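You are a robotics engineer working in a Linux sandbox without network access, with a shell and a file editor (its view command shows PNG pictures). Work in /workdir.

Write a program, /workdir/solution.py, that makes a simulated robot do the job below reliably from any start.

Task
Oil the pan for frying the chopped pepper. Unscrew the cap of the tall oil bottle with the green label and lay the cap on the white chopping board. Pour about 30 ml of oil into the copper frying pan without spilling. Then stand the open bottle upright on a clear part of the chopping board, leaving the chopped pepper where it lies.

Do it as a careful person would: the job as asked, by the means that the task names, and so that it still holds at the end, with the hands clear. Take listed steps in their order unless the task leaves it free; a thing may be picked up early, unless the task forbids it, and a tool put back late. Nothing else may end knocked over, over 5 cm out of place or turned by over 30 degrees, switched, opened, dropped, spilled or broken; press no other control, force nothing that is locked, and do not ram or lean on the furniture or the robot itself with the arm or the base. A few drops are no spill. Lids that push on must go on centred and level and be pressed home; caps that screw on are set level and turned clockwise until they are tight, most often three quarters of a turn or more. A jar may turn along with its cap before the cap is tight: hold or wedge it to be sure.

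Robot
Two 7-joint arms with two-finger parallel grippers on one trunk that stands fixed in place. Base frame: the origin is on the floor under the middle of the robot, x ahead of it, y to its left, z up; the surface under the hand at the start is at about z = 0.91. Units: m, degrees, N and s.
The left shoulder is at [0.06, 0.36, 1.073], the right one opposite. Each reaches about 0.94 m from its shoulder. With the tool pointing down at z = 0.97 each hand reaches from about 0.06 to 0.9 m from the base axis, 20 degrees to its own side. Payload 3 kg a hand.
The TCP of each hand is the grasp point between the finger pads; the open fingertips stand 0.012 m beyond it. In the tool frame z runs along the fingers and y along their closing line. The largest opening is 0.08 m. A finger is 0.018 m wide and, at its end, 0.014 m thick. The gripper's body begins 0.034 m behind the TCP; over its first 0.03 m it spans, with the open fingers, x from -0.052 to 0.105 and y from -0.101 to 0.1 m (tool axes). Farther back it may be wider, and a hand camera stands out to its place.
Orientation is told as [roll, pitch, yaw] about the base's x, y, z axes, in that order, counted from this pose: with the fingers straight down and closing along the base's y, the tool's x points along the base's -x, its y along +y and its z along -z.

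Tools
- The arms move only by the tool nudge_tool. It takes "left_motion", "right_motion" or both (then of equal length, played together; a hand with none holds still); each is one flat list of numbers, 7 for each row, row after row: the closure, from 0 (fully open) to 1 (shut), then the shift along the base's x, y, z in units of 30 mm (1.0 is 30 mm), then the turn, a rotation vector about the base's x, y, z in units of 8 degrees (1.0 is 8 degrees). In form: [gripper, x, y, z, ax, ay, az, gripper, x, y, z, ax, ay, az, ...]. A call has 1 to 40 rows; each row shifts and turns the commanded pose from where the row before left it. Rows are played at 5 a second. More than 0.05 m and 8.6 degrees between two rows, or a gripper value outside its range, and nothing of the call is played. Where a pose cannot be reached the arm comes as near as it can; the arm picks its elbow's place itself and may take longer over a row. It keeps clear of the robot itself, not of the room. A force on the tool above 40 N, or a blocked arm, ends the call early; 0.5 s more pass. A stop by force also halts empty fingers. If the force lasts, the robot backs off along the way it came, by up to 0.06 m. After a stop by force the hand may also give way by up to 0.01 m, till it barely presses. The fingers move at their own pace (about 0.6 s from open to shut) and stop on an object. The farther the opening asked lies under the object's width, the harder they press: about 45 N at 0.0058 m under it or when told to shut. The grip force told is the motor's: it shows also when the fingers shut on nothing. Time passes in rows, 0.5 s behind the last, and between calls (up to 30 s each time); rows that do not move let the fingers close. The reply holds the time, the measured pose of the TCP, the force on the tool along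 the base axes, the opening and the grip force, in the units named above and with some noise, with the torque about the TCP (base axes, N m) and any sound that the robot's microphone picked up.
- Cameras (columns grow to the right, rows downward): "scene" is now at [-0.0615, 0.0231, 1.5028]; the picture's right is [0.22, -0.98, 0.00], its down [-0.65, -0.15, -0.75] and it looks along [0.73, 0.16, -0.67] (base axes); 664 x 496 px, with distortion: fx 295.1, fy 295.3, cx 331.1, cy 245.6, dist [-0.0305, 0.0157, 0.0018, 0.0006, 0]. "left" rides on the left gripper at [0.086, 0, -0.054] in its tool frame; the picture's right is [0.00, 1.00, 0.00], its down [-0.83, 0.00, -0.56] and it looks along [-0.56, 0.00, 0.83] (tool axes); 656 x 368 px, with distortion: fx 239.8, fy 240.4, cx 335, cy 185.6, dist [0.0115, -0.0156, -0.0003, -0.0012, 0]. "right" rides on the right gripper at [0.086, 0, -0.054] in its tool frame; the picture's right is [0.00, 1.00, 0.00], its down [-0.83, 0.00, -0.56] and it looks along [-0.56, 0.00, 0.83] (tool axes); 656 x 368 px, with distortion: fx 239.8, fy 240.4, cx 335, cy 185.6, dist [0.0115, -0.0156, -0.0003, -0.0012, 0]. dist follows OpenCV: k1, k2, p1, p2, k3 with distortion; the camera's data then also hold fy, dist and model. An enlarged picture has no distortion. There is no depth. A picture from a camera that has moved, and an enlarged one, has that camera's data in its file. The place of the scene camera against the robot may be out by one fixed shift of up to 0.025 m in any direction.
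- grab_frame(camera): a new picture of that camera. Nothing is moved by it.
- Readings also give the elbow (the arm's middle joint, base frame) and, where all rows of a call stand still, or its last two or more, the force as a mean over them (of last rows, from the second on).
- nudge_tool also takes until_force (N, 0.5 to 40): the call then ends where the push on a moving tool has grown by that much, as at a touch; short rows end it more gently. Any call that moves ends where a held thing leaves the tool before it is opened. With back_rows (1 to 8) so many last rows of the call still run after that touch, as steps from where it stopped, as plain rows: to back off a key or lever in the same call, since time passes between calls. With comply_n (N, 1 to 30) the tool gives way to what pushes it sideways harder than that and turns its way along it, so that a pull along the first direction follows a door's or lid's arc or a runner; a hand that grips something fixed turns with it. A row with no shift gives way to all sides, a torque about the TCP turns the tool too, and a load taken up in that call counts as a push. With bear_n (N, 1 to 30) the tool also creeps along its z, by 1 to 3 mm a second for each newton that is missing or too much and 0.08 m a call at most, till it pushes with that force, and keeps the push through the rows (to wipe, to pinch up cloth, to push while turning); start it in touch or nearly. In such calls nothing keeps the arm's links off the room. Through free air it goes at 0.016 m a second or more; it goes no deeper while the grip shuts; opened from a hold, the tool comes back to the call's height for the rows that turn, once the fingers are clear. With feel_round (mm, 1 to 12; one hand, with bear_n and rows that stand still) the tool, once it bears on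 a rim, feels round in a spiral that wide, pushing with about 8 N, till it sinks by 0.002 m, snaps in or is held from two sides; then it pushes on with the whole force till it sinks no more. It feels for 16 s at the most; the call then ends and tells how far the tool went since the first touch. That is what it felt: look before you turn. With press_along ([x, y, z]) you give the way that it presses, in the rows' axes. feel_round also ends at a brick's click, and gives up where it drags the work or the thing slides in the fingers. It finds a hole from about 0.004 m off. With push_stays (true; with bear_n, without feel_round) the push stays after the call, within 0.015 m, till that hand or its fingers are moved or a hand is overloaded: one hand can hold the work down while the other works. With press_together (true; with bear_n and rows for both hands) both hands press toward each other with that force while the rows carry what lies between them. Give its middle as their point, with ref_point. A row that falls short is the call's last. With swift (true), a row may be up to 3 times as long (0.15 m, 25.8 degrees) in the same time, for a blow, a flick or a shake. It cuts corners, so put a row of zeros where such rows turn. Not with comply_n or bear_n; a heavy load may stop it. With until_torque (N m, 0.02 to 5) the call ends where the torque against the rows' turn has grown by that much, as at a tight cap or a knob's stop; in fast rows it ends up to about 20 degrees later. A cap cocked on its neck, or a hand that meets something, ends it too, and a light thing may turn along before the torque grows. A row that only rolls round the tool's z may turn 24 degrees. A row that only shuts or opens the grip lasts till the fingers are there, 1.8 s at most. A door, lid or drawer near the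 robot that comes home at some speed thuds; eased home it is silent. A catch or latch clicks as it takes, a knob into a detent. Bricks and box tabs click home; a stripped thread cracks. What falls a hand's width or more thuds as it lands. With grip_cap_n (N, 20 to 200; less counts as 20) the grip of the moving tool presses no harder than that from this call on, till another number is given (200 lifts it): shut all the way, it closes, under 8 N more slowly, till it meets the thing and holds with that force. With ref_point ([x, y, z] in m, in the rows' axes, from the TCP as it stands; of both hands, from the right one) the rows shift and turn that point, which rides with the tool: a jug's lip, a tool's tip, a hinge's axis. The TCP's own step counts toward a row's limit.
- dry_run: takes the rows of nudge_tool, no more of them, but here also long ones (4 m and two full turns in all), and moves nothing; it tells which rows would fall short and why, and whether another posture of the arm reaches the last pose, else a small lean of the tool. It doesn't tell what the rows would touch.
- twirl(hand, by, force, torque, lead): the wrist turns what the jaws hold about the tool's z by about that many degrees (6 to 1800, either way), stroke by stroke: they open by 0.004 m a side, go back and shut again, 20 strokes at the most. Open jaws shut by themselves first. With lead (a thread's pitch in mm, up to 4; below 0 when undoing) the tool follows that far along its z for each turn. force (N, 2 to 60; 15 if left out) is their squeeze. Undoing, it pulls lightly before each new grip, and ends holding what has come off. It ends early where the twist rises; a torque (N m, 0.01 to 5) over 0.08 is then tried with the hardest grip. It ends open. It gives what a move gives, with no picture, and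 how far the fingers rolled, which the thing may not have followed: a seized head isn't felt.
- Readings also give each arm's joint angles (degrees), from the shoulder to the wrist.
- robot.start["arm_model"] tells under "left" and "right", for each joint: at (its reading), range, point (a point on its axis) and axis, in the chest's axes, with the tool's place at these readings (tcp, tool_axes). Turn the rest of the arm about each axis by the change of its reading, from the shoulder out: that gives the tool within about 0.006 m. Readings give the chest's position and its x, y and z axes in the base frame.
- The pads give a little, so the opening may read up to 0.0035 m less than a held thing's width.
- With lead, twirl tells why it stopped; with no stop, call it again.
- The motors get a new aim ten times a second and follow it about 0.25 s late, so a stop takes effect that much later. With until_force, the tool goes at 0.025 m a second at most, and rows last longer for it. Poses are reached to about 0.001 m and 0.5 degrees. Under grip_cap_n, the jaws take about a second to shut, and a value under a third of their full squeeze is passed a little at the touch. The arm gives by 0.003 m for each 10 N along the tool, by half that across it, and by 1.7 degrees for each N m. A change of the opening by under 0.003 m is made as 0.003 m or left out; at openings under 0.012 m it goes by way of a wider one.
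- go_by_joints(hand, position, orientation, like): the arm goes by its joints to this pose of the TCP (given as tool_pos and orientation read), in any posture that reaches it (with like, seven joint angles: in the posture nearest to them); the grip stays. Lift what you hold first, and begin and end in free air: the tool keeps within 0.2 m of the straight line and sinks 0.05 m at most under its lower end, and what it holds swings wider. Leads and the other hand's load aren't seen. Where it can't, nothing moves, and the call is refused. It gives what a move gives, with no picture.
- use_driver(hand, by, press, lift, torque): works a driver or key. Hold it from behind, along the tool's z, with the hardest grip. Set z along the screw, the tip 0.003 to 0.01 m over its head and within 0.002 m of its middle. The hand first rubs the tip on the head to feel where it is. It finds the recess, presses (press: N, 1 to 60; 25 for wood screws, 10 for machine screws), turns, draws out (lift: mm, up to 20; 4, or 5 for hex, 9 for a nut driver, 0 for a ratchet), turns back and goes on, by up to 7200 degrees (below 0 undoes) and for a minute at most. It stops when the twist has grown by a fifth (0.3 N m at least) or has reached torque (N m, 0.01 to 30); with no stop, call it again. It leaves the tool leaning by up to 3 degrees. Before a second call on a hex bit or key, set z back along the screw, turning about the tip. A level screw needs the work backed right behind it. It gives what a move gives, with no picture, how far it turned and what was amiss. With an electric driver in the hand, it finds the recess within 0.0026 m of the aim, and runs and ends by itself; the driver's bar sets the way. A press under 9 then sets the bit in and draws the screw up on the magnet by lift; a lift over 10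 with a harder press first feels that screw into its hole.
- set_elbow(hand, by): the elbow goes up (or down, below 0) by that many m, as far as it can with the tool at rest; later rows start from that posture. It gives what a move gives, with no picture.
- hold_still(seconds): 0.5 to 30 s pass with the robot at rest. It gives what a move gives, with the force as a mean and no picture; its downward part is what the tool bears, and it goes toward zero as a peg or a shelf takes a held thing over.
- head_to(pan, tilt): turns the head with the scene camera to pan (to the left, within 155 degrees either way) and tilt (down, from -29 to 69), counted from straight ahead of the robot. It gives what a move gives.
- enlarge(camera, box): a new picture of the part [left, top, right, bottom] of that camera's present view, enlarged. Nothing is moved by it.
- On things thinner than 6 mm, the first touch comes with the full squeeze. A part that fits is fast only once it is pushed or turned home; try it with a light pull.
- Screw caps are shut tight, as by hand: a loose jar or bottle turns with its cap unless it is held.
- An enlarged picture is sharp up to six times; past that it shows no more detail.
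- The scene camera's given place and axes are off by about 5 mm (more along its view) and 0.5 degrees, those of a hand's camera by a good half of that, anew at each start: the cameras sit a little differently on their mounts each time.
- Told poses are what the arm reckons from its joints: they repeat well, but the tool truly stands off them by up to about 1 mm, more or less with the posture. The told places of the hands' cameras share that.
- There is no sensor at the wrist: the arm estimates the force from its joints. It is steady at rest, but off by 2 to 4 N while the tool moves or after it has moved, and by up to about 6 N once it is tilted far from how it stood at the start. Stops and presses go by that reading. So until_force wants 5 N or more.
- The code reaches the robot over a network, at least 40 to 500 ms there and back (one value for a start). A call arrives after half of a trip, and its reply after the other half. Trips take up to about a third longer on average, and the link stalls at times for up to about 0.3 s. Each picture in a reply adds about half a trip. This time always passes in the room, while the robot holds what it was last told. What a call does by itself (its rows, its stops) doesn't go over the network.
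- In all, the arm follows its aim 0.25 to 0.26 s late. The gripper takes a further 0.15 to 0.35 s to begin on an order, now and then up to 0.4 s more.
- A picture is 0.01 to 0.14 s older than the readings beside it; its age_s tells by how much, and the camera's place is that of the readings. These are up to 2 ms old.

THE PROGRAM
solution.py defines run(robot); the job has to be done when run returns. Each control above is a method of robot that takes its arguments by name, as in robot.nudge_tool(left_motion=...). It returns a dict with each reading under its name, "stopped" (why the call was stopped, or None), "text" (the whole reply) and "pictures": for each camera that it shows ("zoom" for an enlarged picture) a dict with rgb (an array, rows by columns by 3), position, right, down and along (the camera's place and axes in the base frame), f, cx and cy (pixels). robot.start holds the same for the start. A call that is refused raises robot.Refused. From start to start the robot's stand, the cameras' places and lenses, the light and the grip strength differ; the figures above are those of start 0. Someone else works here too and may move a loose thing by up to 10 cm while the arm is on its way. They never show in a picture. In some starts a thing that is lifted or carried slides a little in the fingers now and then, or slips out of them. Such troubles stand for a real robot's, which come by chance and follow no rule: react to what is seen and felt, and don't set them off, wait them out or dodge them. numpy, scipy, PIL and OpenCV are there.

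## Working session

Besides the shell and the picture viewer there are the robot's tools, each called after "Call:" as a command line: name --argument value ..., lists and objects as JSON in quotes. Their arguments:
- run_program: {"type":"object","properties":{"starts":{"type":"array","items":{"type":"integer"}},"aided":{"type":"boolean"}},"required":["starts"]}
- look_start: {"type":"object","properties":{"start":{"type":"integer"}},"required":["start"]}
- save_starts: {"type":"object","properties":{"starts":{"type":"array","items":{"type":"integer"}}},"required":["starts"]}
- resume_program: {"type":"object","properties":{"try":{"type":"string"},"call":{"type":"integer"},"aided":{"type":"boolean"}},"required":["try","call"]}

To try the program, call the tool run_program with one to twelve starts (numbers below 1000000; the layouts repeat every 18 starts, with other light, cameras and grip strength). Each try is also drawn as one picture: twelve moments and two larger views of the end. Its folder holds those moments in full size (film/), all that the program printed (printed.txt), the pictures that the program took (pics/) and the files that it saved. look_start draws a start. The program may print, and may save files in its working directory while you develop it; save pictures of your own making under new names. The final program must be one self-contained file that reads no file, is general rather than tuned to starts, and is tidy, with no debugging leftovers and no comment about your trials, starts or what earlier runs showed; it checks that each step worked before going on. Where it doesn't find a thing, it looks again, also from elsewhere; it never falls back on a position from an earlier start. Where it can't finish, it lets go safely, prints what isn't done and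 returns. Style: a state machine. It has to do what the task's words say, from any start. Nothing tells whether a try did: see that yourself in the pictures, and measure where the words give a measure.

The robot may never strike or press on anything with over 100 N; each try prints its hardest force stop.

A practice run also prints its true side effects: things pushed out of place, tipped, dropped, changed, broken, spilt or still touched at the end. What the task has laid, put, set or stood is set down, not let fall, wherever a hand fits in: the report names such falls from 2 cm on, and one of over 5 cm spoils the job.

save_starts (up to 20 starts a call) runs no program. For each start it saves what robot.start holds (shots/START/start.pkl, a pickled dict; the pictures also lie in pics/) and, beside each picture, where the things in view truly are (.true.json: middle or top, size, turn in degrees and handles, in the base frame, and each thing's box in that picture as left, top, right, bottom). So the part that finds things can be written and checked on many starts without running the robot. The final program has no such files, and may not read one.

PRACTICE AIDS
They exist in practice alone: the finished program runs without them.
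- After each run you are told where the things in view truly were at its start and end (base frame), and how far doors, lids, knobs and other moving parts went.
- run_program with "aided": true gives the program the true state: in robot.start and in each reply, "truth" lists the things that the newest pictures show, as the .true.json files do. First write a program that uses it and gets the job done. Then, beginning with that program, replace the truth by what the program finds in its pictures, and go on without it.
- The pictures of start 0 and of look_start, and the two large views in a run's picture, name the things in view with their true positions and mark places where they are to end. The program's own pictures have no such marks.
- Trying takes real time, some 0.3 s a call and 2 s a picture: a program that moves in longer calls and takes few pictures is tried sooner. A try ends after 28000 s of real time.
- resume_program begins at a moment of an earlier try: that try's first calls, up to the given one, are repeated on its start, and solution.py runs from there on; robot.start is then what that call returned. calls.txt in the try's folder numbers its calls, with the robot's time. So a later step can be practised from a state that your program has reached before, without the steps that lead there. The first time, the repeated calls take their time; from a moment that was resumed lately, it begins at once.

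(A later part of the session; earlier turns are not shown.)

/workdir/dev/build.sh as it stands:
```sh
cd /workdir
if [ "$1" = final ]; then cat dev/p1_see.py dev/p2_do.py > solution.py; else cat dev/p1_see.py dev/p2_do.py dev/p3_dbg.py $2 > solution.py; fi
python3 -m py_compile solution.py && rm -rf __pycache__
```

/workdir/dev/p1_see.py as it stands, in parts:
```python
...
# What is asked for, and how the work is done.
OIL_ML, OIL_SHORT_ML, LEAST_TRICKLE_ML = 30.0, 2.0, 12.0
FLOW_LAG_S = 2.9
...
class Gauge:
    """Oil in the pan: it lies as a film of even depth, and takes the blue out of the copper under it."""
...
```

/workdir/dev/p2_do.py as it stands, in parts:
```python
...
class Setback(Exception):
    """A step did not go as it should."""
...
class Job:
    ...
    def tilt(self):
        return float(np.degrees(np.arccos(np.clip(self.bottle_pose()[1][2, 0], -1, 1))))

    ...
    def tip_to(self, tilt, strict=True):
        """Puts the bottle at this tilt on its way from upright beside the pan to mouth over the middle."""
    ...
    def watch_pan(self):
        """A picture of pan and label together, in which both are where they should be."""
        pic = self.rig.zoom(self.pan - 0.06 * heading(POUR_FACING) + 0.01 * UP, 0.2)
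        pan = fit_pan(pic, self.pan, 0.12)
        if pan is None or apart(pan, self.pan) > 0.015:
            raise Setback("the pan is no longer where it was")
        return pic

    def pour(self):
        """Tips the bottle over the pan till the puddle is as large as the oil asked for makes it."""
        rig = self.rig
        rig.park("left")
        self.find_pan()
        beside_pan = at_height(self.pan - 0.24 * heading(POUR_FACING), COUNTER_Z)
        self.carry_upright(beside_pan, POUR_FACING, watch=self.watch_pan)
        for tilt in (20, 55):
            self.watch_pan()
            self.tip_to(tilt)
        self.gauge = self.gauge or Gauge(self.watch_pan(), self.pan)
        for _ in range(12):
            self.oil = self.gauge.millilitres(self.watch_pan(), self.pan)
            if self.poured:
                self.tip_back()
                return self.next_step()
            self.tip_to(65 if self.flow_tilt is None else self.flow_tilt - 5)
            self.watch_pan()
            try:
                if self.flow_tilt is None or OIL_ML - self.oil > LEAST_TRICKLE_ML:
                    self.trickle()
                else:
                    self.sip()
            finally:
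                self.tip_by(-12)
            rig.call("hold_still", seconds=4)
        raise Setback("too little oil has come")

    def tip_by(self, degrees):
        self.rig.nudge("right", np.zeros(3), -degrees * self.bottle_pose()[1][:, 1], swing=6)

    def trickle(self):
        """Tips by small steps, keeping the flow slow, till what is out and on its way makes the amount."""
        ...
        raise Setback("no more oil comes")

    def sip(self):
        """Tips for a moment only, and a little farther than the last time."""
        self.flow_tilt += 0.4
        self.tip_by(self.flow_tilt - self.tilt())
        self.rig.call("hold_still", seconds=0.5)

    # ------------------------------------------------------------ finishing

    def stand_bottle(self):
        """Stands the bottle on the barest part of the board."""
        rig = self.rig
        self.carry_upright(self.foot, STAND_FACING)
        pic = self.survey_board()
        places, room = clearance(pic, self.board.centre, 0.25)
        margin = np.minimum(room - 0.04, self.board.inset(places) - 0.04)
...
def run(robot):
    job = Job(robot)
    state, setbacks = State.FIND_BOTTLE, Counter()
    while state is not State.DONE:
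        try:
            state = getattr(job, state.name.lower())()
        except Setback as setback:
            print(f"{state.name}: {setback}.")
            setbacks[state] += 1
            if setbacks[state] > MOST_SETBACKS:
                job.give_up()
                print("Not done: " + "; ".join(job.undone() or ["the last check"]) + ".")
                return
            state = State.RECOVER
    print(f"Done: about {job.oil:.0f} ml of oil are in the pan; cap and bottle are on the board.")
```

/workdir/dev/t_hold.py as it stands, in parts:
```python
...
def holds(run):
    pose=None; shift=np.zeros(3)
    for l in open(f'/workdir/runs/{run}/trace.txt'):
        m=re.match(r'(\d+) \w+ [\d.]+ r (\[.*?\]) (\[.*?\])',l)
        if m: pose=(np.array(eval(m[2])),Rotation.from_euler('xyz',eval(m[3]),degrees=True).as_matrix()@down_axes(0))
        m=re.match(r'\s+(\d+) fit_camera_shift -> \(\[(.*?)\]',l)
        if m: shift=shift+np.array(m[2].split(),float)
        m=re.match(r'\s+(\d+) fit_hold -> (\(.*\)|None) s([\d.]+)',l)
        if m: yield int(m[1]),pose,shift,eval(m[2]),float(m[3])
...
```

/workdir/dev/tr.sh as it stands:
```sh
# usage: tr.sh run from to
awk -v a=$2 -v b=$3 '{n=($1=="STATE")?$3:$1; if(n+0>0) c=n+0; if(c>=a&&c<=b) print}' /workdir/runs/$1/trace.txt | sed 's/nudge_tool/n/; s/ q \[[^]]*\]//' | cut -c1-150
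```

View /tmp/m.png

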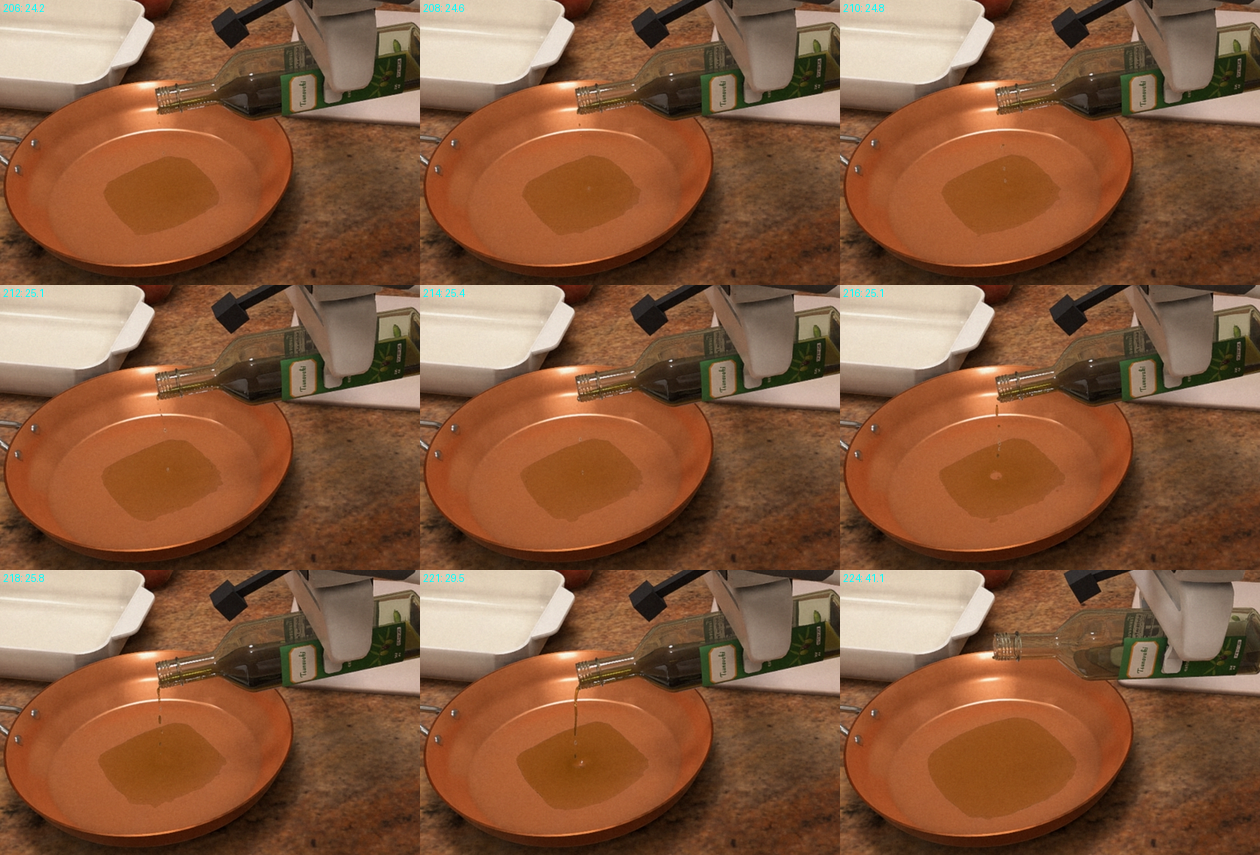

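```bash
cd /workdir; sh dev/tr.sh 043_start8 186 256 | grep -av "fit_pan" | sed 's/F \[.*//; s/fit_hold -> //' | cut -c1-90 | awk '{printf "%s | ", $0} NR%2==0{print ""}' | sed 's/  */ /g'
```

```text
186 n 260.3 r [0.6321, 0.0811, 1.0416] [-0.1, 2.1, -65.2] | ML 0.0 tilt 88.3 | 
 187 (0.112, 0.005, 0.548) s0.54 | 188 n 261.8 r [0.6322, 0.0814, 1.0417] [-0.3, 1.6, -65.2] | 
 ML 0.0 tilt 88.8 | 189 (0.112, 0.005, 0.445) s0.54 | 
190 n 263.3 r [0.631, 0.0813, 1.0418] [-0.4, 1.2, -65.2] | ML 0.0 tilt 89.2 | 
 191 (0.112, 0.005, 0.560) s0.54 | 192 n 264.8 r [0.6312, 0.081, 1.0414] [-0.1, 0.5, -65.2] | 
 ML 0.0 tilt 89.9 | 193 (0.112, 0.005, -0.561) s0.54 | 
194 n 266.3 r [0.6314, 0.0812, 1.0416] [-0.2, 0.0, -65.2] | ML 3.3 tilt 90.4 | 
 195 (0.112, 0.005, -0.555) s0.54 | 196 n 267.7 r [0.6313, 0.0813, 1.0417] [-0.3, 0.1, -65.2] | 
 ML 9.0 tilt 90.3 | 197 (0.112, 0.006, -0.438) s0.54 | 
198 n 269.2 r [0.6313, 0.0813, 1.0418] [-0.1, 0.6, -65.2] | ML 13.9 tilt 89.8 | 
201 n 271.3 r [0.6315, 0.0816, 1.042] [-0.2, 12.8, -65.0] | SETBACK the pan is no longer where it was | 
STATE recover 201 | 202 hold_still 273.0 r [0.6318, 0.0815, 1.0421] [-0.1, 12.7, -65.0] | 
203 n 275.0 r [0.6525, 0.078, 1.0438] [-0.1, 21.6, -65.2] | 204 (0.113, 0.006, 0.191) s0.57 | 
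205 n 277.5 r [0.6744, 0.0769, 1.0453] [-0.1, 30.5, -65.0] | 206 (0.114, 0.006, -0.081) s0.63 | 
207 n 280.3 r [0.6803, 0.0632, 1.0489] [-0.1, 43.7, -65.0] | 208 (0.114, 0.007, -0.059) s0.72 | 
209 n 283.0 r [0.6856, 0.0512, 1.0525] [-0.2, 56.9, -65.2] | 210 (0.115, 0.007, -0.522) s0.74 | 
211 n 285.7 r [0.6926, 0.0375, 1.0591] [0.8, 69.4, -64.3] | 212 (0.116, 0.008, -0.733) s0.75 | 
213 n 288.2 r [0.6947, 0.0321, 1.0517] [-0.3, 79.7, -65.4] | 214 (0.116, 0.008, -0.791) s0.75 | 
215 n 290.6 r [0.697, 0.0276, 1.045] [-6.9, 89.7, -72.0] | 216 (0.116, 0.008, -0.680) s0.74 | 
 217 (0.116, 0.008, -0.631) s0.74 | STATE pour 217 | 
218 n 292.5 l [0.3601, 0.5, 1.3298] [0.0, 0.0, 0.1] | 221 n 294.5 r [0.6963, 0.0284, 1.0517] [-6.9, 89.6, -71.9] | 
 222 (0.116, 0.007, -0.705) s0.74 | 224 n 296.7 r [0.6761, 0.0276, 1.0521] [-7.3, 89.6, -72.5] | 
 225 (0.116, 0.008, -0.737) s0.74 | 227 n 298.8 r [0.6563, 0.0274, 1.0524] [-4.3, 89.2, -69.1] | 
 228 (0.116, 0.008, -0.784) s0.74 | 230 n 301.6 r [0.6552, 0.0329, 1.0559] [0.8, 79.5, -63.9] | 
 231 (0.116, 0.007, -0.888) s0.75 | 232 n 304.1 r [0.652, 0.0376, 1.0594] [-0.2, 69.3, -65.2] | 
 233 (0.116, 0.007, -0.866) s0.75 | 235 n 307.0 r [0.6457, 0.0496, 1.0589] [0.5, 57.8, -64.7] | 
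 236 (0.116, 0.007, -0.585) s0.74 | 237 n 309.5 r [0.6401, 0.0627, 1.0575] [0.0, 46.2, -65.2] | 
 238 (0.115, 0.007, 0.043) s0.72 | 239 n 311.9 r [0.6341, 0.0755, 1.0555] [-0.2, 34.4, -65.1] | 
 240 (0.114, 0.006, -0.185) s0.64 | ML 18.7 tilt 55.1 | 
242 n 315.2 r [0.6319, 0.0798, 1.0468] [-0.1, 19.9, -64.8] | 243 (0.113, 0.005, 0.136) s0.56 | 
244 n 317.9 r [0.6311, 0.0841, 1.0369] [0.1, 5.2, -65.1] | 245 (0.113, 0.005, 0.623) s0.55 | 
247 n 319.9 r [0.6303, 0.084, 1.0375] [0.1, -0.3, -65.2] | 248 hold_still 321.2 r [0.6303, 0.0839, 1.0375] [0.1, -0.3, -65.2] | 
249 n 323.2 r [0.631, 0.0842, 1.0372] [-0.1, 11.5, -64.9] | 250 hold_still 327.9 r [0.6309, 0.0843, 1.0371] [-0.1, 11.5, -64.9] | 
 ML 31.3 tilt 78.0 | 252 n 330.4 r [0.6316, 0.0811, 1.0438] [0.2, 20.5, -65.2] | 
 253 (0.113, 0.006, 0.236) s0.56 | 254 n 332.8 r [0.6338, 0.0773, 1.0501] [-0.1, 29.5, -64.7] | 
 255 (0.114, 0.006, -0.050) s0.60 | 256 n 335.4 r [0.6392, 0.0645, 1.053] [-0.2, 42.8, -65.1] | 
```

```bash
cd /workdir; for d in runs/0[234]*; do [ -f $d/trace.txt ] && grep -a " ML " $d/trace.txt | awk -v d=${d#runs/} '$2>0.5{printf "%s ", $4; exit}'; done; echo; python3 - <<'EOF'
p='dev/p2_do.py'; s=open(p).read()
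i=s.index('    def pour(self):'); j=s.index('    # ------------------------------------------------------------ finishing')
print(s[i:j])
EOF
```

```text
91.3 90.7 89.8 91.1 92.1 90.9 91.4 90.9 90.8 90.7 90.2 92.0 92.4 90.3 91.6 91.4 91.2 91.2 91.5 91.3 91.7 91.5 91.9 92.1 91.8 93.0 91.1 91.3 91.7 91.9 91.7 90.4 
    def pour(self):
        """Tips the bottle over the pan till the puddle is as large as the oil asked for makes it."""
        rig = self.rig
        rig.park("left")
        self.find_pan()
        beside_pan = at_height(self.pan - 0.24 * heading(POUR_FACING), COUNTER_Z)
        self.carry_upright(beside_pan, POUR_FACING, watch=self.watch_pan)
        for tilt in (20, 55):
            self.watch_pan()
            self.tip_to(tilt)
        self.gauge = self.gauge or Gauge(self.watch_pan(), self.pan)
        for _ in range(12):
            self.oil = self.gauge.millilitres(self.watch_pan(), self.pan)
            if self.poured:
                self.tip_back()
                return self.next_step()
            self.tip_to(65 if self.flow_tilt is None else self.flow_tilt - 5)
            self.watch_pan()
            try:
                if self.flow_tilt is None or OIL_ML - self.oil > LEAST_TRICKLE_ML:
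                    self.trickle()
                else:
                    self.sip()
            finally:
                self.tip_by(-12)
            rig.call("hold_still", seconds=4)
        raise Setback("too little oil has come")

    def tip_by(self, degrees):
        self.rig.nudge("right", np.zeros(3), -degrees * self.bottle_pose()[1][:, 1], swing=6)

    def trickle(self):
        """Tips by small steps, keeping the flow slow, till what is out and on its way makes the amount."""
        readings = []
        lean = self.hold.lean
        while self.tilt() < 110 and len(readings) < 150:
            pic = self.watch_pan()
            readings.append((self.rig.readings["time_s"], self.gauge.millilitres(pic, self.pan)))
            (then, before), (now, volume) = readings[-2:][0], readings[-1]
            rate = max(volume - before, 0) / max(now - then, 0.5)
            flowing = rate > 0.3
            if flowing:
                self.flow_tilt = self.tilt() - 1
            if volume + FLOW_LAG_S * rate >= OIL_ML:
                return
            self.check_hold(pic=pic)
            if abs(self.hold.lean - lean) > 2.5:
                return
            if flowing:
                self.tip_by(-0.5 if rate > 4 else 0.0)
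            else:
                self.tip_by(np.interp(self.tilt(), [70, 85], [2.0, 0.5]))
        raise Setback("no more oil comes")

    def sip(self):
        """Tips for a moment only, and a little farther than the last time."""
        self.flow_tilt += 0.4
        self.tip_by(self.flow_tilt - self.tilt())
        self.rig.call("hold_still", seconds=0.5)
```

```bash
cd /workdir; python3 - <<'EOF'
p='dev/p2_do.py'; s=open(p).read()
def rep(a,b,n=1):
    global s
    assert s.count(a)==n,(s.count(a),a)
    s=s.replace(a,b)
rep('''        for _ in range(12):
            self.oil =''','''        for _ in range(6):
            self.oil =''')
rep('''            self.tip_to(65 if self.flow_tilt is None else self.flow_tilt - 5)
            self.watch_pan()
            try:
                if self.flow_tilt is None or OIL_ML - self.oil > LEAST_TRICKLE_ML:
                    self.trickle()
                else:
                    self.sip()
''','''            self.tip_to(65 if self.flow_tilt is None else self.flow_tilt - 4.5)
            try:
                self.trickle()
''')
rep('''        """Tips by small steps, keeping the flow slow, till what is out and on its way makes the amount."""''',
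'''        """Tips by steps, the smaller the less oil is missing, till what is out and on its way makes the amount."""''')
rep('''                self.flow_tilt = self.tilt() - 1
''','''                self.flow_tilt = self.tilt()
''')
rep('''                self.tip_by(np.interp(self.tilt(), [70, 85], [2.0, 0.5]))
''','''                self.tip_by(np.interp(self.tilt(), [70, 85], [2.0, 0.5]) * np.interp(volume, [0, 18], [1, 0.3]))
''')
i=s.index('    def sip(self):'); j=s.index('    # ------------------------------------------------------------ finishing')
s=s[:i]+s[j:]
rep('''    print(f"Done: about {job.oil:.0f} ml of oil are in the pan; cap and bottle are on the board.")
''','''    verdict = "Done" if job.oil < OIL_ML + OIL_OVER_ML else "Too much oil was poured"
    print(f"{verdict}: about {job.oil:.0f} ml are in the pan; cap and bottle are on the board.")
''')
open(p,'w').write(s)
p='dev/p1_see.py'; s=open(p).read()
rep('''OIL_ML, OIL_SHORT_ML, LEAST_TRICKLE_ML = 30.0, 2.0, 12.0''','''OIL_ML, OIL_SHORT_ML, OIL_OVER_ML = 30.0, 2.5, 6.0''')
open(p,'w').write(s)
EOF
cat > dev/x_inj2.py <<'EOF'

_once = set()
_m2 = Gauge.millilitres
def _f(s, pic, pan):
    v = _m2(s, pic, pan)
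    if v > _CUT[0] and not _once: _once.add(1); print("INJECT", _CUT[0]); raise Setback("test")
    return v
Gauge.millilitres = _f
_CUT = [0]
_run2 = run
def run(robot):
    _CUT[0] = 4 * (1 + int(abs(robot.start["left_tool_pos"][0]) * 1e4) % 4) + 1; _run2(robot)
EOF
sh dev/build.sh dev
```

```text
(no output)
```

Call:
run_program --starts '[1007]' --aided true

```text
start 1007: the program ran to its end; ended at 268 s after 240 calls; force stops 0; side effects: none; picture: runs/046_start1007/film.png
truly, at the start (base frame, m): olive oil bottle middle [0.575, -0.15, 1.054], turned -90.0 degrees; frying pan middle [0.555, 0.347, 0.953], turned -90.0 degrees; chopping board top [0.86, -0.07, 0.919], turned -88.0 degrees; lid middle [0.575, -0.15, 1.191], turned -90.0 degrees
truly, at the end (base frame, m): olive oil bottle middle [0.777, -0.01, 1.063], turned -106.0 degrees; frying pan middle [0.555, 0.347, 0.953], turned -90.0 degrees; chopping board top [0.86, -0.07, 0.919], turned -88.0 degrees
truly, parts that move: top drawer unit drawer slides from 0 (shut) to 475 (open) mm: 0 at the start, 0 to 0 on the way, 0 at the end; second drawer unit drawer slides from 0 (shut) to 475 (open) mm: 0 at the start, 0 to 0 on the way, 0 at the end
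Done: about 29 ml are in the pan; cap and bottle are on the board.
92.2:1.1 92.2:5.4 92.2:9.0 92.2:12.7 92.2:16.3 92.2:19.4 92.2:22.3 80.1:28.9
```

```bash
cd /workdir; sh dev/build.sh dev dev/x_inj2.py
```

```text
(no output)
```

Call:
run_program --starts '[7,5,8,0,4,1]' --aided true

```text
start 7: the program ran to its end; ended at 378 s after 383 calls; force stops 0; side effects: none; picture: runs/047_start7/film.png
truly, at the start (base frame, m): olive oil bottle middle [0.525, -0.1, 1.054], turned -90.0 degrees; frying pan middle [0.505, 0.397, 0.953], turned -90.0 degrees; chopping board top [0.81, -0.02, 0.919], turned -88.0 degrees; lid middle [0.525, -0.1, 1.191], turned -90.0 degrees
truly, at the end (base frame, m): olive oil bottle middle [0.735, 0.035, 1.063], turned -107.0 degrees; frying pan middle [0.505, 0.397, 0.953], turned -90.0 degrees; chopping board top [0.81, -0.02, 0.919], turned -88.0 degrees; front left burner cap middle [0.5, -0.598, 0.935], turned -90.0 degrees
truly, parts that move: top drawer unit drawer slides from 0 (shut) to 475 (open) mm: 0 at the start, 0 to 0 on the way, 0 at the end
at call 55 POUR: the bottle is not seen well seated in the fingers.
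at call 76 POUR: the bottle is not seen well seated in the fingers.
INJECT 5
at call 198 POUR: test.
at call 301 STAND_BOTTLE: the bottle is not seen well seated in the fingers.
at call 325 STAND_BOTTLE: the bottle is not seen well seated in the fingers.
Done: about 34 ml are in the pan; cap and bottle are on the board.
91.0:0.4 91.0:2.7 91.0:6.0 54.9:10.7 87.7:10.7 87.7:10.8 88.2:10.8 88.2:10.8 88.6:10.8 88.6:10.7 89.0:10.7 89.6:10.7 89.6:10.7 90.0:10.8 90.4:10.8 90.4:10.9 91.0:11.8 91.0:12.9 91.0:15.4 91.0:18.1 91.0:20.6 91.0:22.8 91.0:25.4 78.9:33.5

start 5: the program ran to its end; ended at 380 s after 323 calls; force stops 0; side effects: none; picture: runs/047_start5/film.png
truly, at the start (base frame, m): olive oil bottle middle [0.575, -0.15, 1.054], turned -90.0 degrees; frying pan middle [0.555, 0.347, 0.953], turned -90.0 degrees; chopping board top [0.86, -0.07, 0.919], turned -88.0 degrees; lid middle [0.575, -0.15, 1.191], turned -90.0 degrees
truly, at the end (base frame, m): olive oil bottle middle [0.779, -0.016, 1.063], turned -106.0 degrees; frying pan middle [0.555, 0.347, 0.953], turned -90.0 degrees; chopping board top [0.86, -0.07, 0.919], turned -88.0 degrees
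truly, parts that move: top drawer unit drawer slides from 0 (shut) to 475 (open) mm: 0 at the start, 0 to 0 on the way, 0 at the end; second drawer unit drawer slides from 0 (shut) to 475 (open) mm: 0 at the start, 0 to 0 on the way, 0 at the end
INJECT 9
at call 166 POUR: test.
Done: about 30 ml are in the pan; cap and bottle are on the board.
90.8:0.7 90.8:4.3 90.8:6.9 90.8:9.3 55.2:12.9 86.1:13.0 86.5:12.9 86.5:12.9 87.1:13.0 87.1:12.9 87.6:12.9 87.6:12.9 88.0:12.9 88.0:12.9 88.7:12.9 88.6:13.0 89.1:12.9 89.1:12.9 89.6:12.9 89.6:12.9 90.2:13.0 90.2:12.9 90.2:12.9 90.8:12.9 90.8:12.9 91.3:12.9 91.3:13.7 91.3:16.7 91.3:19.8 91.3:22.6 91.3:25.3 79.4:30.1

start 8: the program ran to its end; ended at 401 s after 329 calls; force stops 0; side effects: none; picture: runs/047_start8/film.png
truly, at the start (base frame, m): olive oil bottle middle [0.575, -0.15, 1.054], turned -90.0 degrees; frying pan middle [0.555, 0.347, 0.953], turned -90.0 degrees; chopping board top [0.86, -0.07, 0.919], turned -88.0 degrees; lid middle [0.575, -0.15, 1.191], turned -90.0 degrees
truly, at the end (base frame, m): olive oil bottle middle [0.778, -0.026, 1.063], turned -106.0 degrees; frying pan middle [0.555, 0.347, 0.953], turned -90.0 degrees; chopping board top [0.86, -0.07, 0.919], turned -88.0 degrees
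truly, parts that move: top drawer unit drawer slides from 0 (shut) to 475 (open) mm: 0 at the start, 0 to 0 on the way, 0 at the end; second drawer unit drawer slides from 0 (shut) to 475 (open) mm: 0 at the start, 0 to 0 on the way, 0 at the end
INJECT 13
at call 160 POUR: test.
Done: about 30 ml are in the pan; cap and bottle are on the board.
89.2:1.7 89.2:5.9 89.2:10.2 89.2:14.0 55.2:19.6 85.9:19.7 86.3:19.7 86.3:19.7 86.3:19.7 86.8:19.7 86.8:19.7 86.8:19.7 87.3:19.7 87.3:19.7 87.3:19.7 87.8:19.6 87.8:19.7 87.8:19.7 87.8:19.7 88.2:19.6 88.2:19.7 88.2:19.7 88.7:19.7 88.7:19.7 88.7:19.6 89.3:19.7 89.3:19.6 89.3:19.7 89.8:19.7 89.8:19.7 89.8:19.7 89.8:19.7 90.3:19.7 90.2:20.9 90.2:22.2 90.2:24.0 90.2:25.9 90.2:27.8 78.3:30.4

start 0: the program ran to its end; ended at 385 s after 321 calls; force stops 0; side effects: none; picture: runs/047_start0/film.png
truly, at the start (base frame, m): olive oil bottle middle [0.525, -0.15, 1.054], turned -90.0 degrees; frying pan middle [0.505, 0.347, 0.953], turned -90.0 degrees; chopping board top [0.81, -0.07, 0.919], turned -88.0 degrees; lid middle [0.525, -0.15, 1.191], turned -90.0 degrees
truly, at the end (base frame, m): olive oil bottle middle [0.73, -0.018, 1.063], turned -106.0 degrees; frying pan middle [0.505, 0.347, 0.953], turned -90.0 degrees; chopping board top [0.81, -0.07, 0.919], turned -88.0 degrees
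truly, parts that move: top drawer unit drawer slides from 0 (shut) to 475 (open) mm: 0 at the start, 0 to 0 on the way, 0 at the end; second drawer unit drawer slides from 0 (shut) to 475 (open) mm: 0 at the start, 0 to 0 on the way, 0 at the end
INJECT 17
at call 172 POUR: test.
Done: about 31 ml are in the pan; cap and bottle are on the board.
92.2:0.5 92.2:3.7 92.2:7.4 92.2:11.2 92.2:13.9 92.2:16.7 92.2:19.4 55.2:23.5 88.1:23.5 88.1:23.5 88.6:23.5 88.5:23.5 88.5:23.5 88.5:23.5 89.0:23.5 89.0:23.5 89.0:23.5 89.4:23.5 89.4:23.5 89.9:23.5 89.9:23.5 89.9:23.5 89.9:23.5 90.4:23.5 90.4:23.5 90.4:23.5 91.0:23.5 91.0:24.5 91.0:25.7 91.0:27.4 78.9:31.4

start 4: the program ran to its end; ended at 436 s after 334 calls; force stops 0; side effects: none; picture: runs/047_start4/film.png
truly, at the start (base frame, m): olive oil bottle middle [0.525, -0.1, 1.054], turned -90.0 degrees; frying pan middle [0.505, 0.397, 0.953], turned -90.0 degrees; chopping board top [0.81, -0.02, 0.919], turned -88.0 degrees; lid middle [0.525, -0.1, 1.191], turned -90.0 degrees
truly, at the end (base frame, m): olive oil bottle middle [0.728, 0.035, 1.063], turned -106.0 degrees; frying pan middle [0.505, 0.397, 0.953], turned -90.0 degrees; chopping board top [0.81, -0.02, 0.919], turned -88.0 degrees; front left burner cap middle [0.5, -0.598, 0.935], turned -90.0 degrees
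truly, parts that move: top drawer unit drawer slides from 0 (shut) to 475 (open) mm: 0 at the start, 0 to 0 on the way, 0 at the end
INJECT 13
at call 145 POUR: test.
Done: about 34 ml are in the pan; cap and bottle are on the board.
89.2:0.5 89.8:2.9 89.7:8.1 89.7:13.1 54.9:18.3 85.2:18.3 85.2:18.3 85.6:18.3 85.6:18.3 86.1:18.3 86.1:18.3 86.1:18.3 86.1:18.3 86.6:18.3 86.6:18.3 86.6:18.3 87.0:18.3 87.0:18.3 87.0:18.3 87.6:18.3 87.6:18.3 87.6:18.3 88.0:18.3 88.0:18.3 88.0:18.3 88.4:18.4 88.4:18.3 88.4:18.3 88.8:18.3 88.8:18.3 89.2:18.3 89.2:18.3 89.2:18.3 89.8:18.3 89.6:18.3 89.6:18.3 90.1:18.3 90.0:18.3 90.0:18.3 90.7:18.4 90.7:18.3 90.7:18.3 91.1:18.9 91.1:20.3 91.1:22.9 91.1:25.2 91.1:27.8 78.9:34.0

start 1: the program ran to its end; ended at 341 s after 314 calls; force stops 0; side effects: none; picture: runs/047_start1/film.png
truly, at the start (base frame, m): olive oil bottle middle [0.525, -0.1, 1.054], turned -90.0 degrees; frying pan middle [0.505, 0.397, 0.953], turned -90.0 degrees; chopping board top [0.81, -0.02, 0.919], turned -88.0 degrees; lid middle [0.525, -0.1, 1.191], turned -90.0 degrees
truly, at the end (base frame, m): olive oil bottle middle [0.734, 0.031, 1.063], turned -105.0 degrees; frying pan middle [0.505, 0.397, 0.953], turned -90.0 degrees; chopping board top [0.81, -0.02, 0.919], turned -88.0 degrees; front left burner cap middle [0.5, -0.598, 0.935], turned -90.0 degrees
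truly, parts that move: top drawer unit drawer slides from 0 (shut) to 475 (open) mm: 0 at the start, 0 to 0 on the way, 0 at the end
INJECT 17
at call 155 POUR: test.
Done: about 31 ml are in the pan; cap and bottle are on the board.
91.5:0.5 91.5:4.9 91.5:7.9 91.5:11.0 91.5:14.2 91.5:16.7 91.5:19.3 55.0:24.8 86.9:24.8 86.8:24.8 86.8:24.7 87.4:24.9 87.4:24.8 87.4:24.8 87.9:24.8 87.9:24.8 87.9:24.8 87.9:24.9 88.3:24.8 88.3:24.8 88.3:24.8 88.9:24.8 88.9:24.8 88.9:24.8 89.4:24.8 89.4:24.8 89.4:24.8 89.4:24.8 89.9:24.8 89.9:24.8 89.9:24.8 90.3:24.8 90.3:25.6 90.3:26.6 90.3:27.6 78.5:31.0
```

```bash
cd /workdir; sh dev/build.sh final; awk 'length>120{print FNR": "length}' solution.py; grep -n "sip\|LEAST_\|pickle\|truth\|open(" solution.py; wc -l solution.py; md5sum solution.py; sed -n '/def pour/,/finishing/p' solution.py; tail -22 solution.py
```

```text
1031 solution.py
01a482c7f4ff984447f7d6feefd8d861  solution.py
    def poured(self):
        return self.oil >= OIL_ML - OIL_SHORT_ML

    def undone(self):
        steps = [(self.cap_off, "unscrewing the cap"), (self.cap_laid, "laying the cap on the board"),
                 (self.poured, f"pouring {OIL_ML:.0f} ml (about {self.oil:.0f} ml are in the pan)"),
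                 (self.bottle_stood, "standing the bottle on the board")]
        return [name for done, name in steps if not done]

    def next_step(self):
        if self.cap_off and not self.cap_laid:
            return State.LAY_CAP if self.cap_held else State.FIND_CAP
        if self.bottle_stood:
            return State.CHECK
        if self.hold is None:
            return State.FIND_BOTTLE
        if not self.cap_off:
            return State.UNSCREW_CAP
        return State.STAND_BOTTLE if self.poured else State.POUR

    # ------------------------------------------------------------ taking the bottle

    def see_bottle(self, near, facings):
        return fit_standing_bottle(self.rig.zoom(near + 0.11 * UP, 0.15), near, facings)

    def confirm_bottle(self, within):
        seen = self.see_bottle(self.foot, [self.facing])
        if seen is None or apart(seen[0], self.foot) > within:
            raise Setback("the bottle is no longer where it was")
        return seen

    def search_bottle(self):
        for attempt, head_pose in enumerate(HEAD_POSES[:1] + HEAD_POSES):
            if attempt == 1:
                self.rig.park("right")
            rough = spot_bottle(self.rig.look_round(head_pose))
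            if rough is not None and self.board is not None and self.board.inset(rough) > 0:
                rough = at_height(rough, BOARD_Z)
            seen = None if rough is None else self.see_bottle(rough, range(50, 131, 20))
            if seen is not None:
                return seen
        raise Setback("no upright bottle with a green label is in sight")

    def find_bottle(self):
        """Finds the bottle by its label, fixes its place by its cap, and brings the hand down beside it."""
        rig = self.rig
        rig.rise("right")
        rig.park("left")
        self.foot, self.facing = self.search_bottle()
        if not self.cap_off:
            top = rig.sight_cap("right", self.foot + CAP_TOP * UP, 0.09, 0.08)
            if top is None:
                raise Setback("the cap is not seen on the bottle")
            seen_foot, _ = self.confirm_bottle(0.008)
            self.foot = top - CAP_TOP * UP
            shift = fit_camera_shift(rig.zoom(seen_foot + 0.17 * UP, 0.17), self.foot, seen_foot, self.facing)
            if np.linalg.norm(rig.scene_shift + shift) > 0.06:
                raise Setback("the cap is not seen over the label")
            rig.scene_shift = rig.scene_shift + shift
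        for back, height in ((0.14, 0.34), (0.13, 0.17), (0.065, GRIP_HEIGHT)):
            self.confirm_bottle(0.008)
            rig.move("right", self.foot - back * heading(self.facing) + height * UP, side_axes(self.facing))
        return State.GRASP_BOTTLE

    def grasp_bottle(self):
        """From just beside the bottle, takes it by its body."""
        rig = self.rig
        self.foot, self.facing = self.confirm_bottle(0.03)
        hold = Hold(GRIP_HEIGHT, GRIP_GAP, 0.0)
        position, axes = hold.tool_pose(self.foot, side_axes(self.facing))
        rig.move("right", position - 0.06 * axes[:, 2], axes, slack=0.003)
        rig.move("right", position, axes, step=0.005, until_force=10)
        self.confirm_bottle(0.008)
        rig.jaws("right", 1.0)
        self.hold = hold
        self.check_hold()
        return self.next_step()

    # ------------------------------------------------------------ moving the bottle

    def bottle_pose(self):
        return self.hold.bottle_pose(*self.rig.pose("right"))

    def tilt(self):
        return float(np.degrees(np.arccos(np.clip(self.bottle_pose()[1][2, 0], -1, 1))))

    def near_board(self, point):
        return self.board is not None and self.board.inset(point) > -0.05

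    def check_hold(self, strict=True, pic=None):
        """Sees how the bottle sits in the fingers. A small slide is allowed for, a large one is a setback."""
        foot, axes = self.bottle_pose()
        pic = self.rig.zoom(foot + 0.1 * axes[:, 0], 0.15) if pic is None else pic
        if not self.rig.grips("right", 0.045, 0.076):
            raise Setback("the bottle is not in the hand")
        hold = fit_hold(pic, self.rig.pose("right"), self.hold)
        if hold is not None and (abs(np.subtract(hold, self.hold)) > [0.003, 0.004, 2.7]).any():
            self.hold = hold
        if strict and (hold is None or not hold.well_seated()):
            raise Setback("the bottle is not seen well seated in the fingers")

    def carry(self, waist, axes, strict=True, slack=0.012, watch=None):
        """Takes the bottle's waist to a place in short legs, calling watch before each and checking the hold after."""
        for _ in range(40):
            if watch is not None:
                watch()
            foot, now = self.bottle_pose()
            shift = waist - foot - GRIP_HEIGHT * now[:, 0]
            rotation = Rotation.from_matrix(axes @ now.T).as_rotvec(degrees=True)
            legs = int(np.ceil(max(np.linalg.norm(shift) / 0.035, np.linalg.norm(rotation) / 15, 1)))
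            then = turn(rotation, 1 / legs) @ now
            then_foot = foot + GRIP_HEIGHT * (now[:, 0] - then[:, 0]) + shift / legs
            self.rig.move("right", *self.hold.tool_pose(then_foot, then), slack=slack, step=0.012, swing=4)
            self.check_hold(strict)
            if legs == 1:
                return
        raise Setback("the bottle does not follow the hand")

    def carry_upright(self, place, facing, strict=True, watch=None):
        """Lifts the bottle a little and takes it to just above a place."""
        foot, axes = self.bottle_pose()
        z = (BOARD_Z if self.near_board(foot) else place[2]) + 0.018 + GRIP_HEIGHT
        if foot[2] + GRIP_HEIGHT < z - 0.005:
            self.carry(at_height(foot, z), axes, strict)
        self.carry(at_height(place, z), side_axes(facing), strict, watch=watch)

    def set_down(self, z):
        foot, _ = self.bottle_pose()
        self.rig.lower("right", self.rig.pose("right")[0][2] + z - foot[2])
        self.check_hold(strict=False)
        foot, axes = self.bottle_pose()
        self.foot, self.facing = at_height(foot, z), azimuth(axes[:, 2])

    def let_go(self):
        """Opens the hand, slowly at first, and draws it back from the standing bottle."""
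        self.rig.jaws("right", 0.16)
        self.rig.jaws("right", 0.0)
        self.hold = None
        self.rig.nudge("right", -0.06 * heading(self.facing), step=0.015)

    def put_back(self):
        """Stands the held bottle where it last stood."""
        self.tip_back()
        foot, axes = self.bottle_pose()
        self.carry(foot + GRIP_HEIGHT * UP, side_axes(azimuth(axes[:, 2])), strict=False)
        near_pan = self.pan is not None and apart(foot, self.pan) < PAN_RADIUS + 0.07
        if near_pan or self.near_board(foot) or apart(foot, self.foot) > 0.02:
            self.carry_upright(self.foot, self.facing, strict=False)
        self.set_down(self.foot[2])
        self.let_go()

    def regrip(self):
        self.put_back()
        return State.GRASP_BOTTLE

    # ------------------------------------------------------------ the board and the cap

    def survey_board(self):
        """Looks down on the board with the left camera, and gives that picture."""
        rig = self.rig
        rig.rise("left")
        guess = self.board or fit_board(rig.look("scene"), WORK_CENTRE, 0.45) or Board(WORK_CENTRE + [0.1, 0], 0)
        centre = guess.centre[:2]
        for aside in (0.0, 0.12, -0.1):
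            stand = within_reach("left", at_height(centre + [-0.18, 0.12 + aside], CLEAR_Z), 0.68)
            rig.move("left", stand, down_axes(-25, 10), slack=0.03)
            pic = rig.look("left")
            board = fit_board(pic, centre, 0.3)
            if board is not None:
                self.board = board
                return pic
        raise Setback("the chopping board is not in sight")

    def unscrew_cap(self):
        """The right hand holds the bottle on the counter, within reach of the left, which undoes the cap."""
        rig = self.rig
        if apart(self.foot, SHOULDER["left"]) > 0.665:
            self.carry_upright(self.unscrewing_place(), self.facing)
            self.set_down(self.foot[2])
        rig.rise("left")
        foot, axes = self.bottle_pose()
        top = at_height(foot + CAP_TOP * axes[:, 0], self.foot[2] + CAP_TOP)
        rig.move("left", top + [-0.03, 0.03, 0.07], down_axes(-45), slack=0.03)
        top = rig.sight_cap("left", top, 0.027, 0.03)
        if top is None:
            raise Setback("the cap is not seen on the bottle")
        rig.move("left", top + 0.027 * UP, down_axes(0))
        rig.move("left", top - 0.005 * UP, down_axes(0), slack=0.002, step=0.012)
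        reply = rig.call("twirl", hand="left", by=-900, force=30, torque=2, lead=-3)
        if "come off" not in reply["text"]:
            rig.jaws("left", 0.0)
            raise Setback(f"the cap has not come off: {reply['stopped']}")
        self.cap_off, self.cap = True, top
        return self.lift_cap()

    def unscrewing_place(self):
        """The free place nearest to the bottle at which the left hand reaches over the cap."""
        pic = self.rig.look("scene")
        pan, board = self.find_pan(), fit_board(pic, WORK_CENTRE, 0.45)
        places = plan_grid(self.foot, 0.25, 0.005, self.foot[2]).reshape(-1, 3)
        free = (apart(places, pan) > PAN_RADIUS + 0.08) & (places[:, 0] > min(self.foot[0], pan[0]) - 0.03)
        if board is not None:
            free &= board.inset(places) < -0.07
        cost = apart(places, self.foot) + 10 * np.maximum(apart(places, SHOULDER["left"]) - 0.65, 0)
        return places[np.argmin(np.where(free, cost, np.inf))]

    def lift_cap(self):
        self.rig.jaws("left", 1.0, grip_cap_n=20)
        self.cap_held = True
        self.rig.nudge("left", 0.035 * UP, step=0.008)
        self.check_cap()
        return State.LAY_CAP

    def check_cap(self):
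        if not self.rig.grips("left", 0.016, 0.038):
            raise Setback("the cap is not in the left hand")

    def lay_cap(self):
        """Lays the cap on a bare part of the board that the left hand reaches, well away from the bottle."""
        rig = self.rig
        pic = self.survey_board()
        self.check_cap()
        places, room = clearance(pic, self.board.centre, 0.25)
        room = np.minimum(room, self.board.inset(places))
        merit = (np.minimum(room, 0.055) - 0.1 * apart(places, SHOULDER["left"])
                 - np.maximum(0.19 - apart(places, self.foot), 0))
        place = places[peak(merit)]
        if room[peak(merit)] < 0.03:
            raise Setback("the board has no room for the cap")
        outward = place - SHOULDER["left"]
        axes = down_axes(azimuth(outward), np.clip(200 * (apart(outward, (0, 0)) - 0.74), 10, 30))
        for height in (0.22, 0.1):
            self.cap = rig.pose("left")[0]
            rig.move("left", place - height * axes[:, 2], axes, slack=0.02)
            self.check_cap()
        self.cap = place + CAP_HEIGHT * UP
        _, room = clearance(rig.look("left"), place, 0.03)
        if room[len(room) // 2, len(room) // 2] < 0.02:
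            raise Setback("the place for the cap is no longer bare")
        rig.move("left", place + 0.036 * UP, axes, step=0.015)
        rig.lower("left", BOARD_Z + CAP_HEIGHT)
        self.release_cap()
        self.see_cap_on_board(rig.look("left"))
        return self.next_step()

    def release_cap(self):
        """Opens the hand, and does so afresh if the cap goes aside with a finger; then draws the hand back."""
        rig = self.rig
        held = cap_offset(rig.look("left"), *rig.pose("left"))
        for _ in range(4):
            rig.jaws("left", 0.25)
            if abs(cap_offset(rig.look("left"), *rig.pose("left")) - held) < 0.006:
                break
            rig.jaws("left", 1.0)
            rig.nudge("left", -0.002 * UP, step=0.001, until_force=7)
        rig.jaws("left", 0.25)
        self.cap_held = False
        rig.nudge("left", -0.08 * rig.pose("left")[1][:, 2], step=0.02)
        rig.closure["left"] = 0.0

    def see_cap_on_board(self, pic):
        cap = fit_loose_cap(pic, self.cap, 0.13, self.board)
        self.cap_laid = cap is not None and self.board.inset(cap) > 0.02
        if not self.cap_laid:
            raise Setback("the cap is not seen on the board")
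        self.cap = cap

    def find_cap(self):
        """Looks for a cap that has got away, on the bottle's neck first, and picks it up."""
        rig = self.rig
        rig.jaws("left", 0.0)
        pic = self.survey_board()
        neck = self.foot + CAP_TOP * UP
        if self.hold is not None and fit_cap(rig.zoom(neck, 0.08), neck, 0.02) is not None:
            self.cap_off = False
            return State.UNSCREW_CAP
        near = at_height(self.cap, COUNTER_Z + CAP_HEIGHT)
        top = fit_loose_cap(pic, near, 0.35, self.board)
        for x, y in ((0.45, 0.1), (0.35, -0.05), (0.3, 0.3), (0.55, 0.35)):
            if top is not None:
                break
            rig.move("left", np.array([x, y, CLEAR_Z + 0.03]), down_axes(-20), slack=0.03)
            top = fit_loose_cap(rig.look("left"), near, 0.45, self.board)
        if top is None:
            raise Setback("the cap is not in sight")
        ground = BOARD_Z if self.board.inset(top) > 0 else COUNTER_Z
        self.cap = at_height(top, ground + CAP_HEIGHT)
        outward = self.cap - SHOULDER["left"]
        axes = down_axes(azimuth(outward), np.clip(200 * (apart(outward, (0, 0)) - 0.74), 0, 30))
        for height in (0.2, 0.05):
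            rig.move("left", self.cap - height * axes[:, 2], axes, slack=0.02)
            top = fit_loose_cap(rig.look("left"), self.cap, 0.05, self.board)
            if top is None:
                raise Setback("the cap is not where it was seen")
            self.cap = top
        rig.move("left", top - 0.04 * axes[:, 2], axes)
        if rig.nudge("left", *rig.way_to("left", top - 0.004 * UP, axes), step=0.005, until_force=8):
            rig.nudge("left", 0.001 * UP)
        return self.lift_cap()

    # ------------------------------------------------------------ pouring

    def find_pan(self):
        for head_pose in [None] + HEAD_POSES:
            pic = self.rig.look("scene") if head_pose is None else self.rig.look_round(head_pose)
            rough = fit_pan(pic, WORK_CENTRE, 0.55)
            self.pan = None if rough is None else fit_pan(self.rig.zoom(rough, 0.17), rough, 0.04)
            if self.pan is not None:
                return self.pan
        raise Setback("the frying pan is not in sight")

    def tip_to(self, tilt, strict=True):
        """Puts the bottle at this tilt on its way from upright beside the pan to mouth over the middle."""
        tilts = [0, 20, 55, 70]
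        back = np.interp(tilt, tilts, [0.24, 0.23, 0.19, 0.185])
        z = COUNTER_Z + np.interp(tilt, tilts, [0.135, 0.147, 0.14, 0.12])
        waist = at_height(self.pan - back * heading(POUR_FACING), z)
        waist = within_reach("right", waist, max(0.76, apart(waist, SHOULDER["right"]) - 0.03))
        self.carry(waist, side_axes(POUR_FACING, tilt), strict, slack=0.02)

    def tip_back(self):
        """Brings the bottle upright beside the pan, if it is tipped over it."""
        if self.pan is None or self.tilt() < 30:
            return
        for tilt in (60, 20, 0):
            if tilt < self.tilt():
                self.tip_to(tilt, strict=False)

    def watch_pan(self):
        """A picture of pan and label together, in which both are where they should be."""
        pic = self.rig.zoom(self.pan - 0.06 * heading(POUR_FACING) + 0.01 * UP, 0.2)
        pan = fit_pan(pic, self.pan, 0.12)
        if pan is None or apart(pan, self.pan) > 0.015:
            raise Setback("the pan is no longer where it was")
        return pic

    def pour(self):
        """Tips the bottle over the pan till the puddle is as large as the oil asked for makes it."""
        rig = self.rig
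        rig.park("left")
        self.find_pan()
        beside_pan = at_height(self.pan - 0.24 * heading(POUR_FACING), COUNTER_Z)
        self.carry_upright(beside_pan, POUR_FACING, watch=self.watch_pan)
        for tilt in (20, 55):
            self.watch_pan()
            self.tip_to(tilt)
        self.gauge = self.gauge or Gauge(self.watch_pan(), self.pan)
        for _ in range(6):
            self.oil = self.gauge.millilitres(self.watch_pan(), self.pan)
            if self.poured:
                self.tip_back()
                return self.next_step()
            self.tip_to(65 if self.flow_tilt is None else self.flow_tilt - 4.5)
            try:
                self.trickle()
            finally:
                self.tip_by(-12)
            rig.call("hold_still", seconds=4)
        raise Setback("too little oil has come")

    def tip_by(self, degrees):
        self.rig.nudge("right", np.zeros(3), -degrees * self.bottle_pose()[1][:, 1], swing=6)

    def trickle(self):
        """Tips by steps, the smaller the less oil is missing, till what is out and on its way makes the amount."""
        readings = []
        lean = self.hold.lean
        while self.tilt() < 110 and len(readings) < 150:
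            pic = self.watch_pan()
            readings.append((self.rig.readings["time_s"], self.gauge.millilitres(pic, self.pan)))
            (then, before), (now, volume) = readings[-2:][0], readings[-1]
            rate = max(volume - before, 0) / max(now - then, 0.5)
            flowing = rate > 0.3
            if flowing:
                self.flow_tilt = self.tilt()
            if volume + FLOW_LAG_S * rate >= OIL_ML:
                return
            self.check_hold(pic=pic)
            if abs(self.hold.lean - lean) > 2.5:
                return
            if flowing:
                self.tip_by(-0.5 if rate > 4 else 0.0)
            else:
                self.tip_by(np.interp(self.tilt(), [70, 85], [2.0, 0.5]) * np.interp(volume, [0, 18], [1, 0.3]))
        raise Setback("no more oil comes")

    # ------------------------------------------------------------ finishing
            try:
                action()
            except Setback as setback:
                print(f"While letting go: {setback}.")


def run(robot):
    job = Job(robot)
    state, setbacks = State.FIND_BOTTLE, Counter()
    while state is not State.DONE:
        try:
            state = getattr(job, state.name.lower())()
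        except Setback as setback:
            print(f"{state.name}: {setback}.")
            setbacks[state] += 1
            if setbacks[state] > MOST_SETBACKS:
                job.give_up()
                print("Not done: " + "; ".join(job.undone() or ["the last check"]) + ".")
                return
            state = State.RECOVER
    verdict = "Done" if job.oil < OIL_ML + OIL_OVER_ML else "Too much oil was poured"
    print(f"{verdict}: about {job.oil:.0f} ml are in the pan; cap and bottle are on the board.")
```

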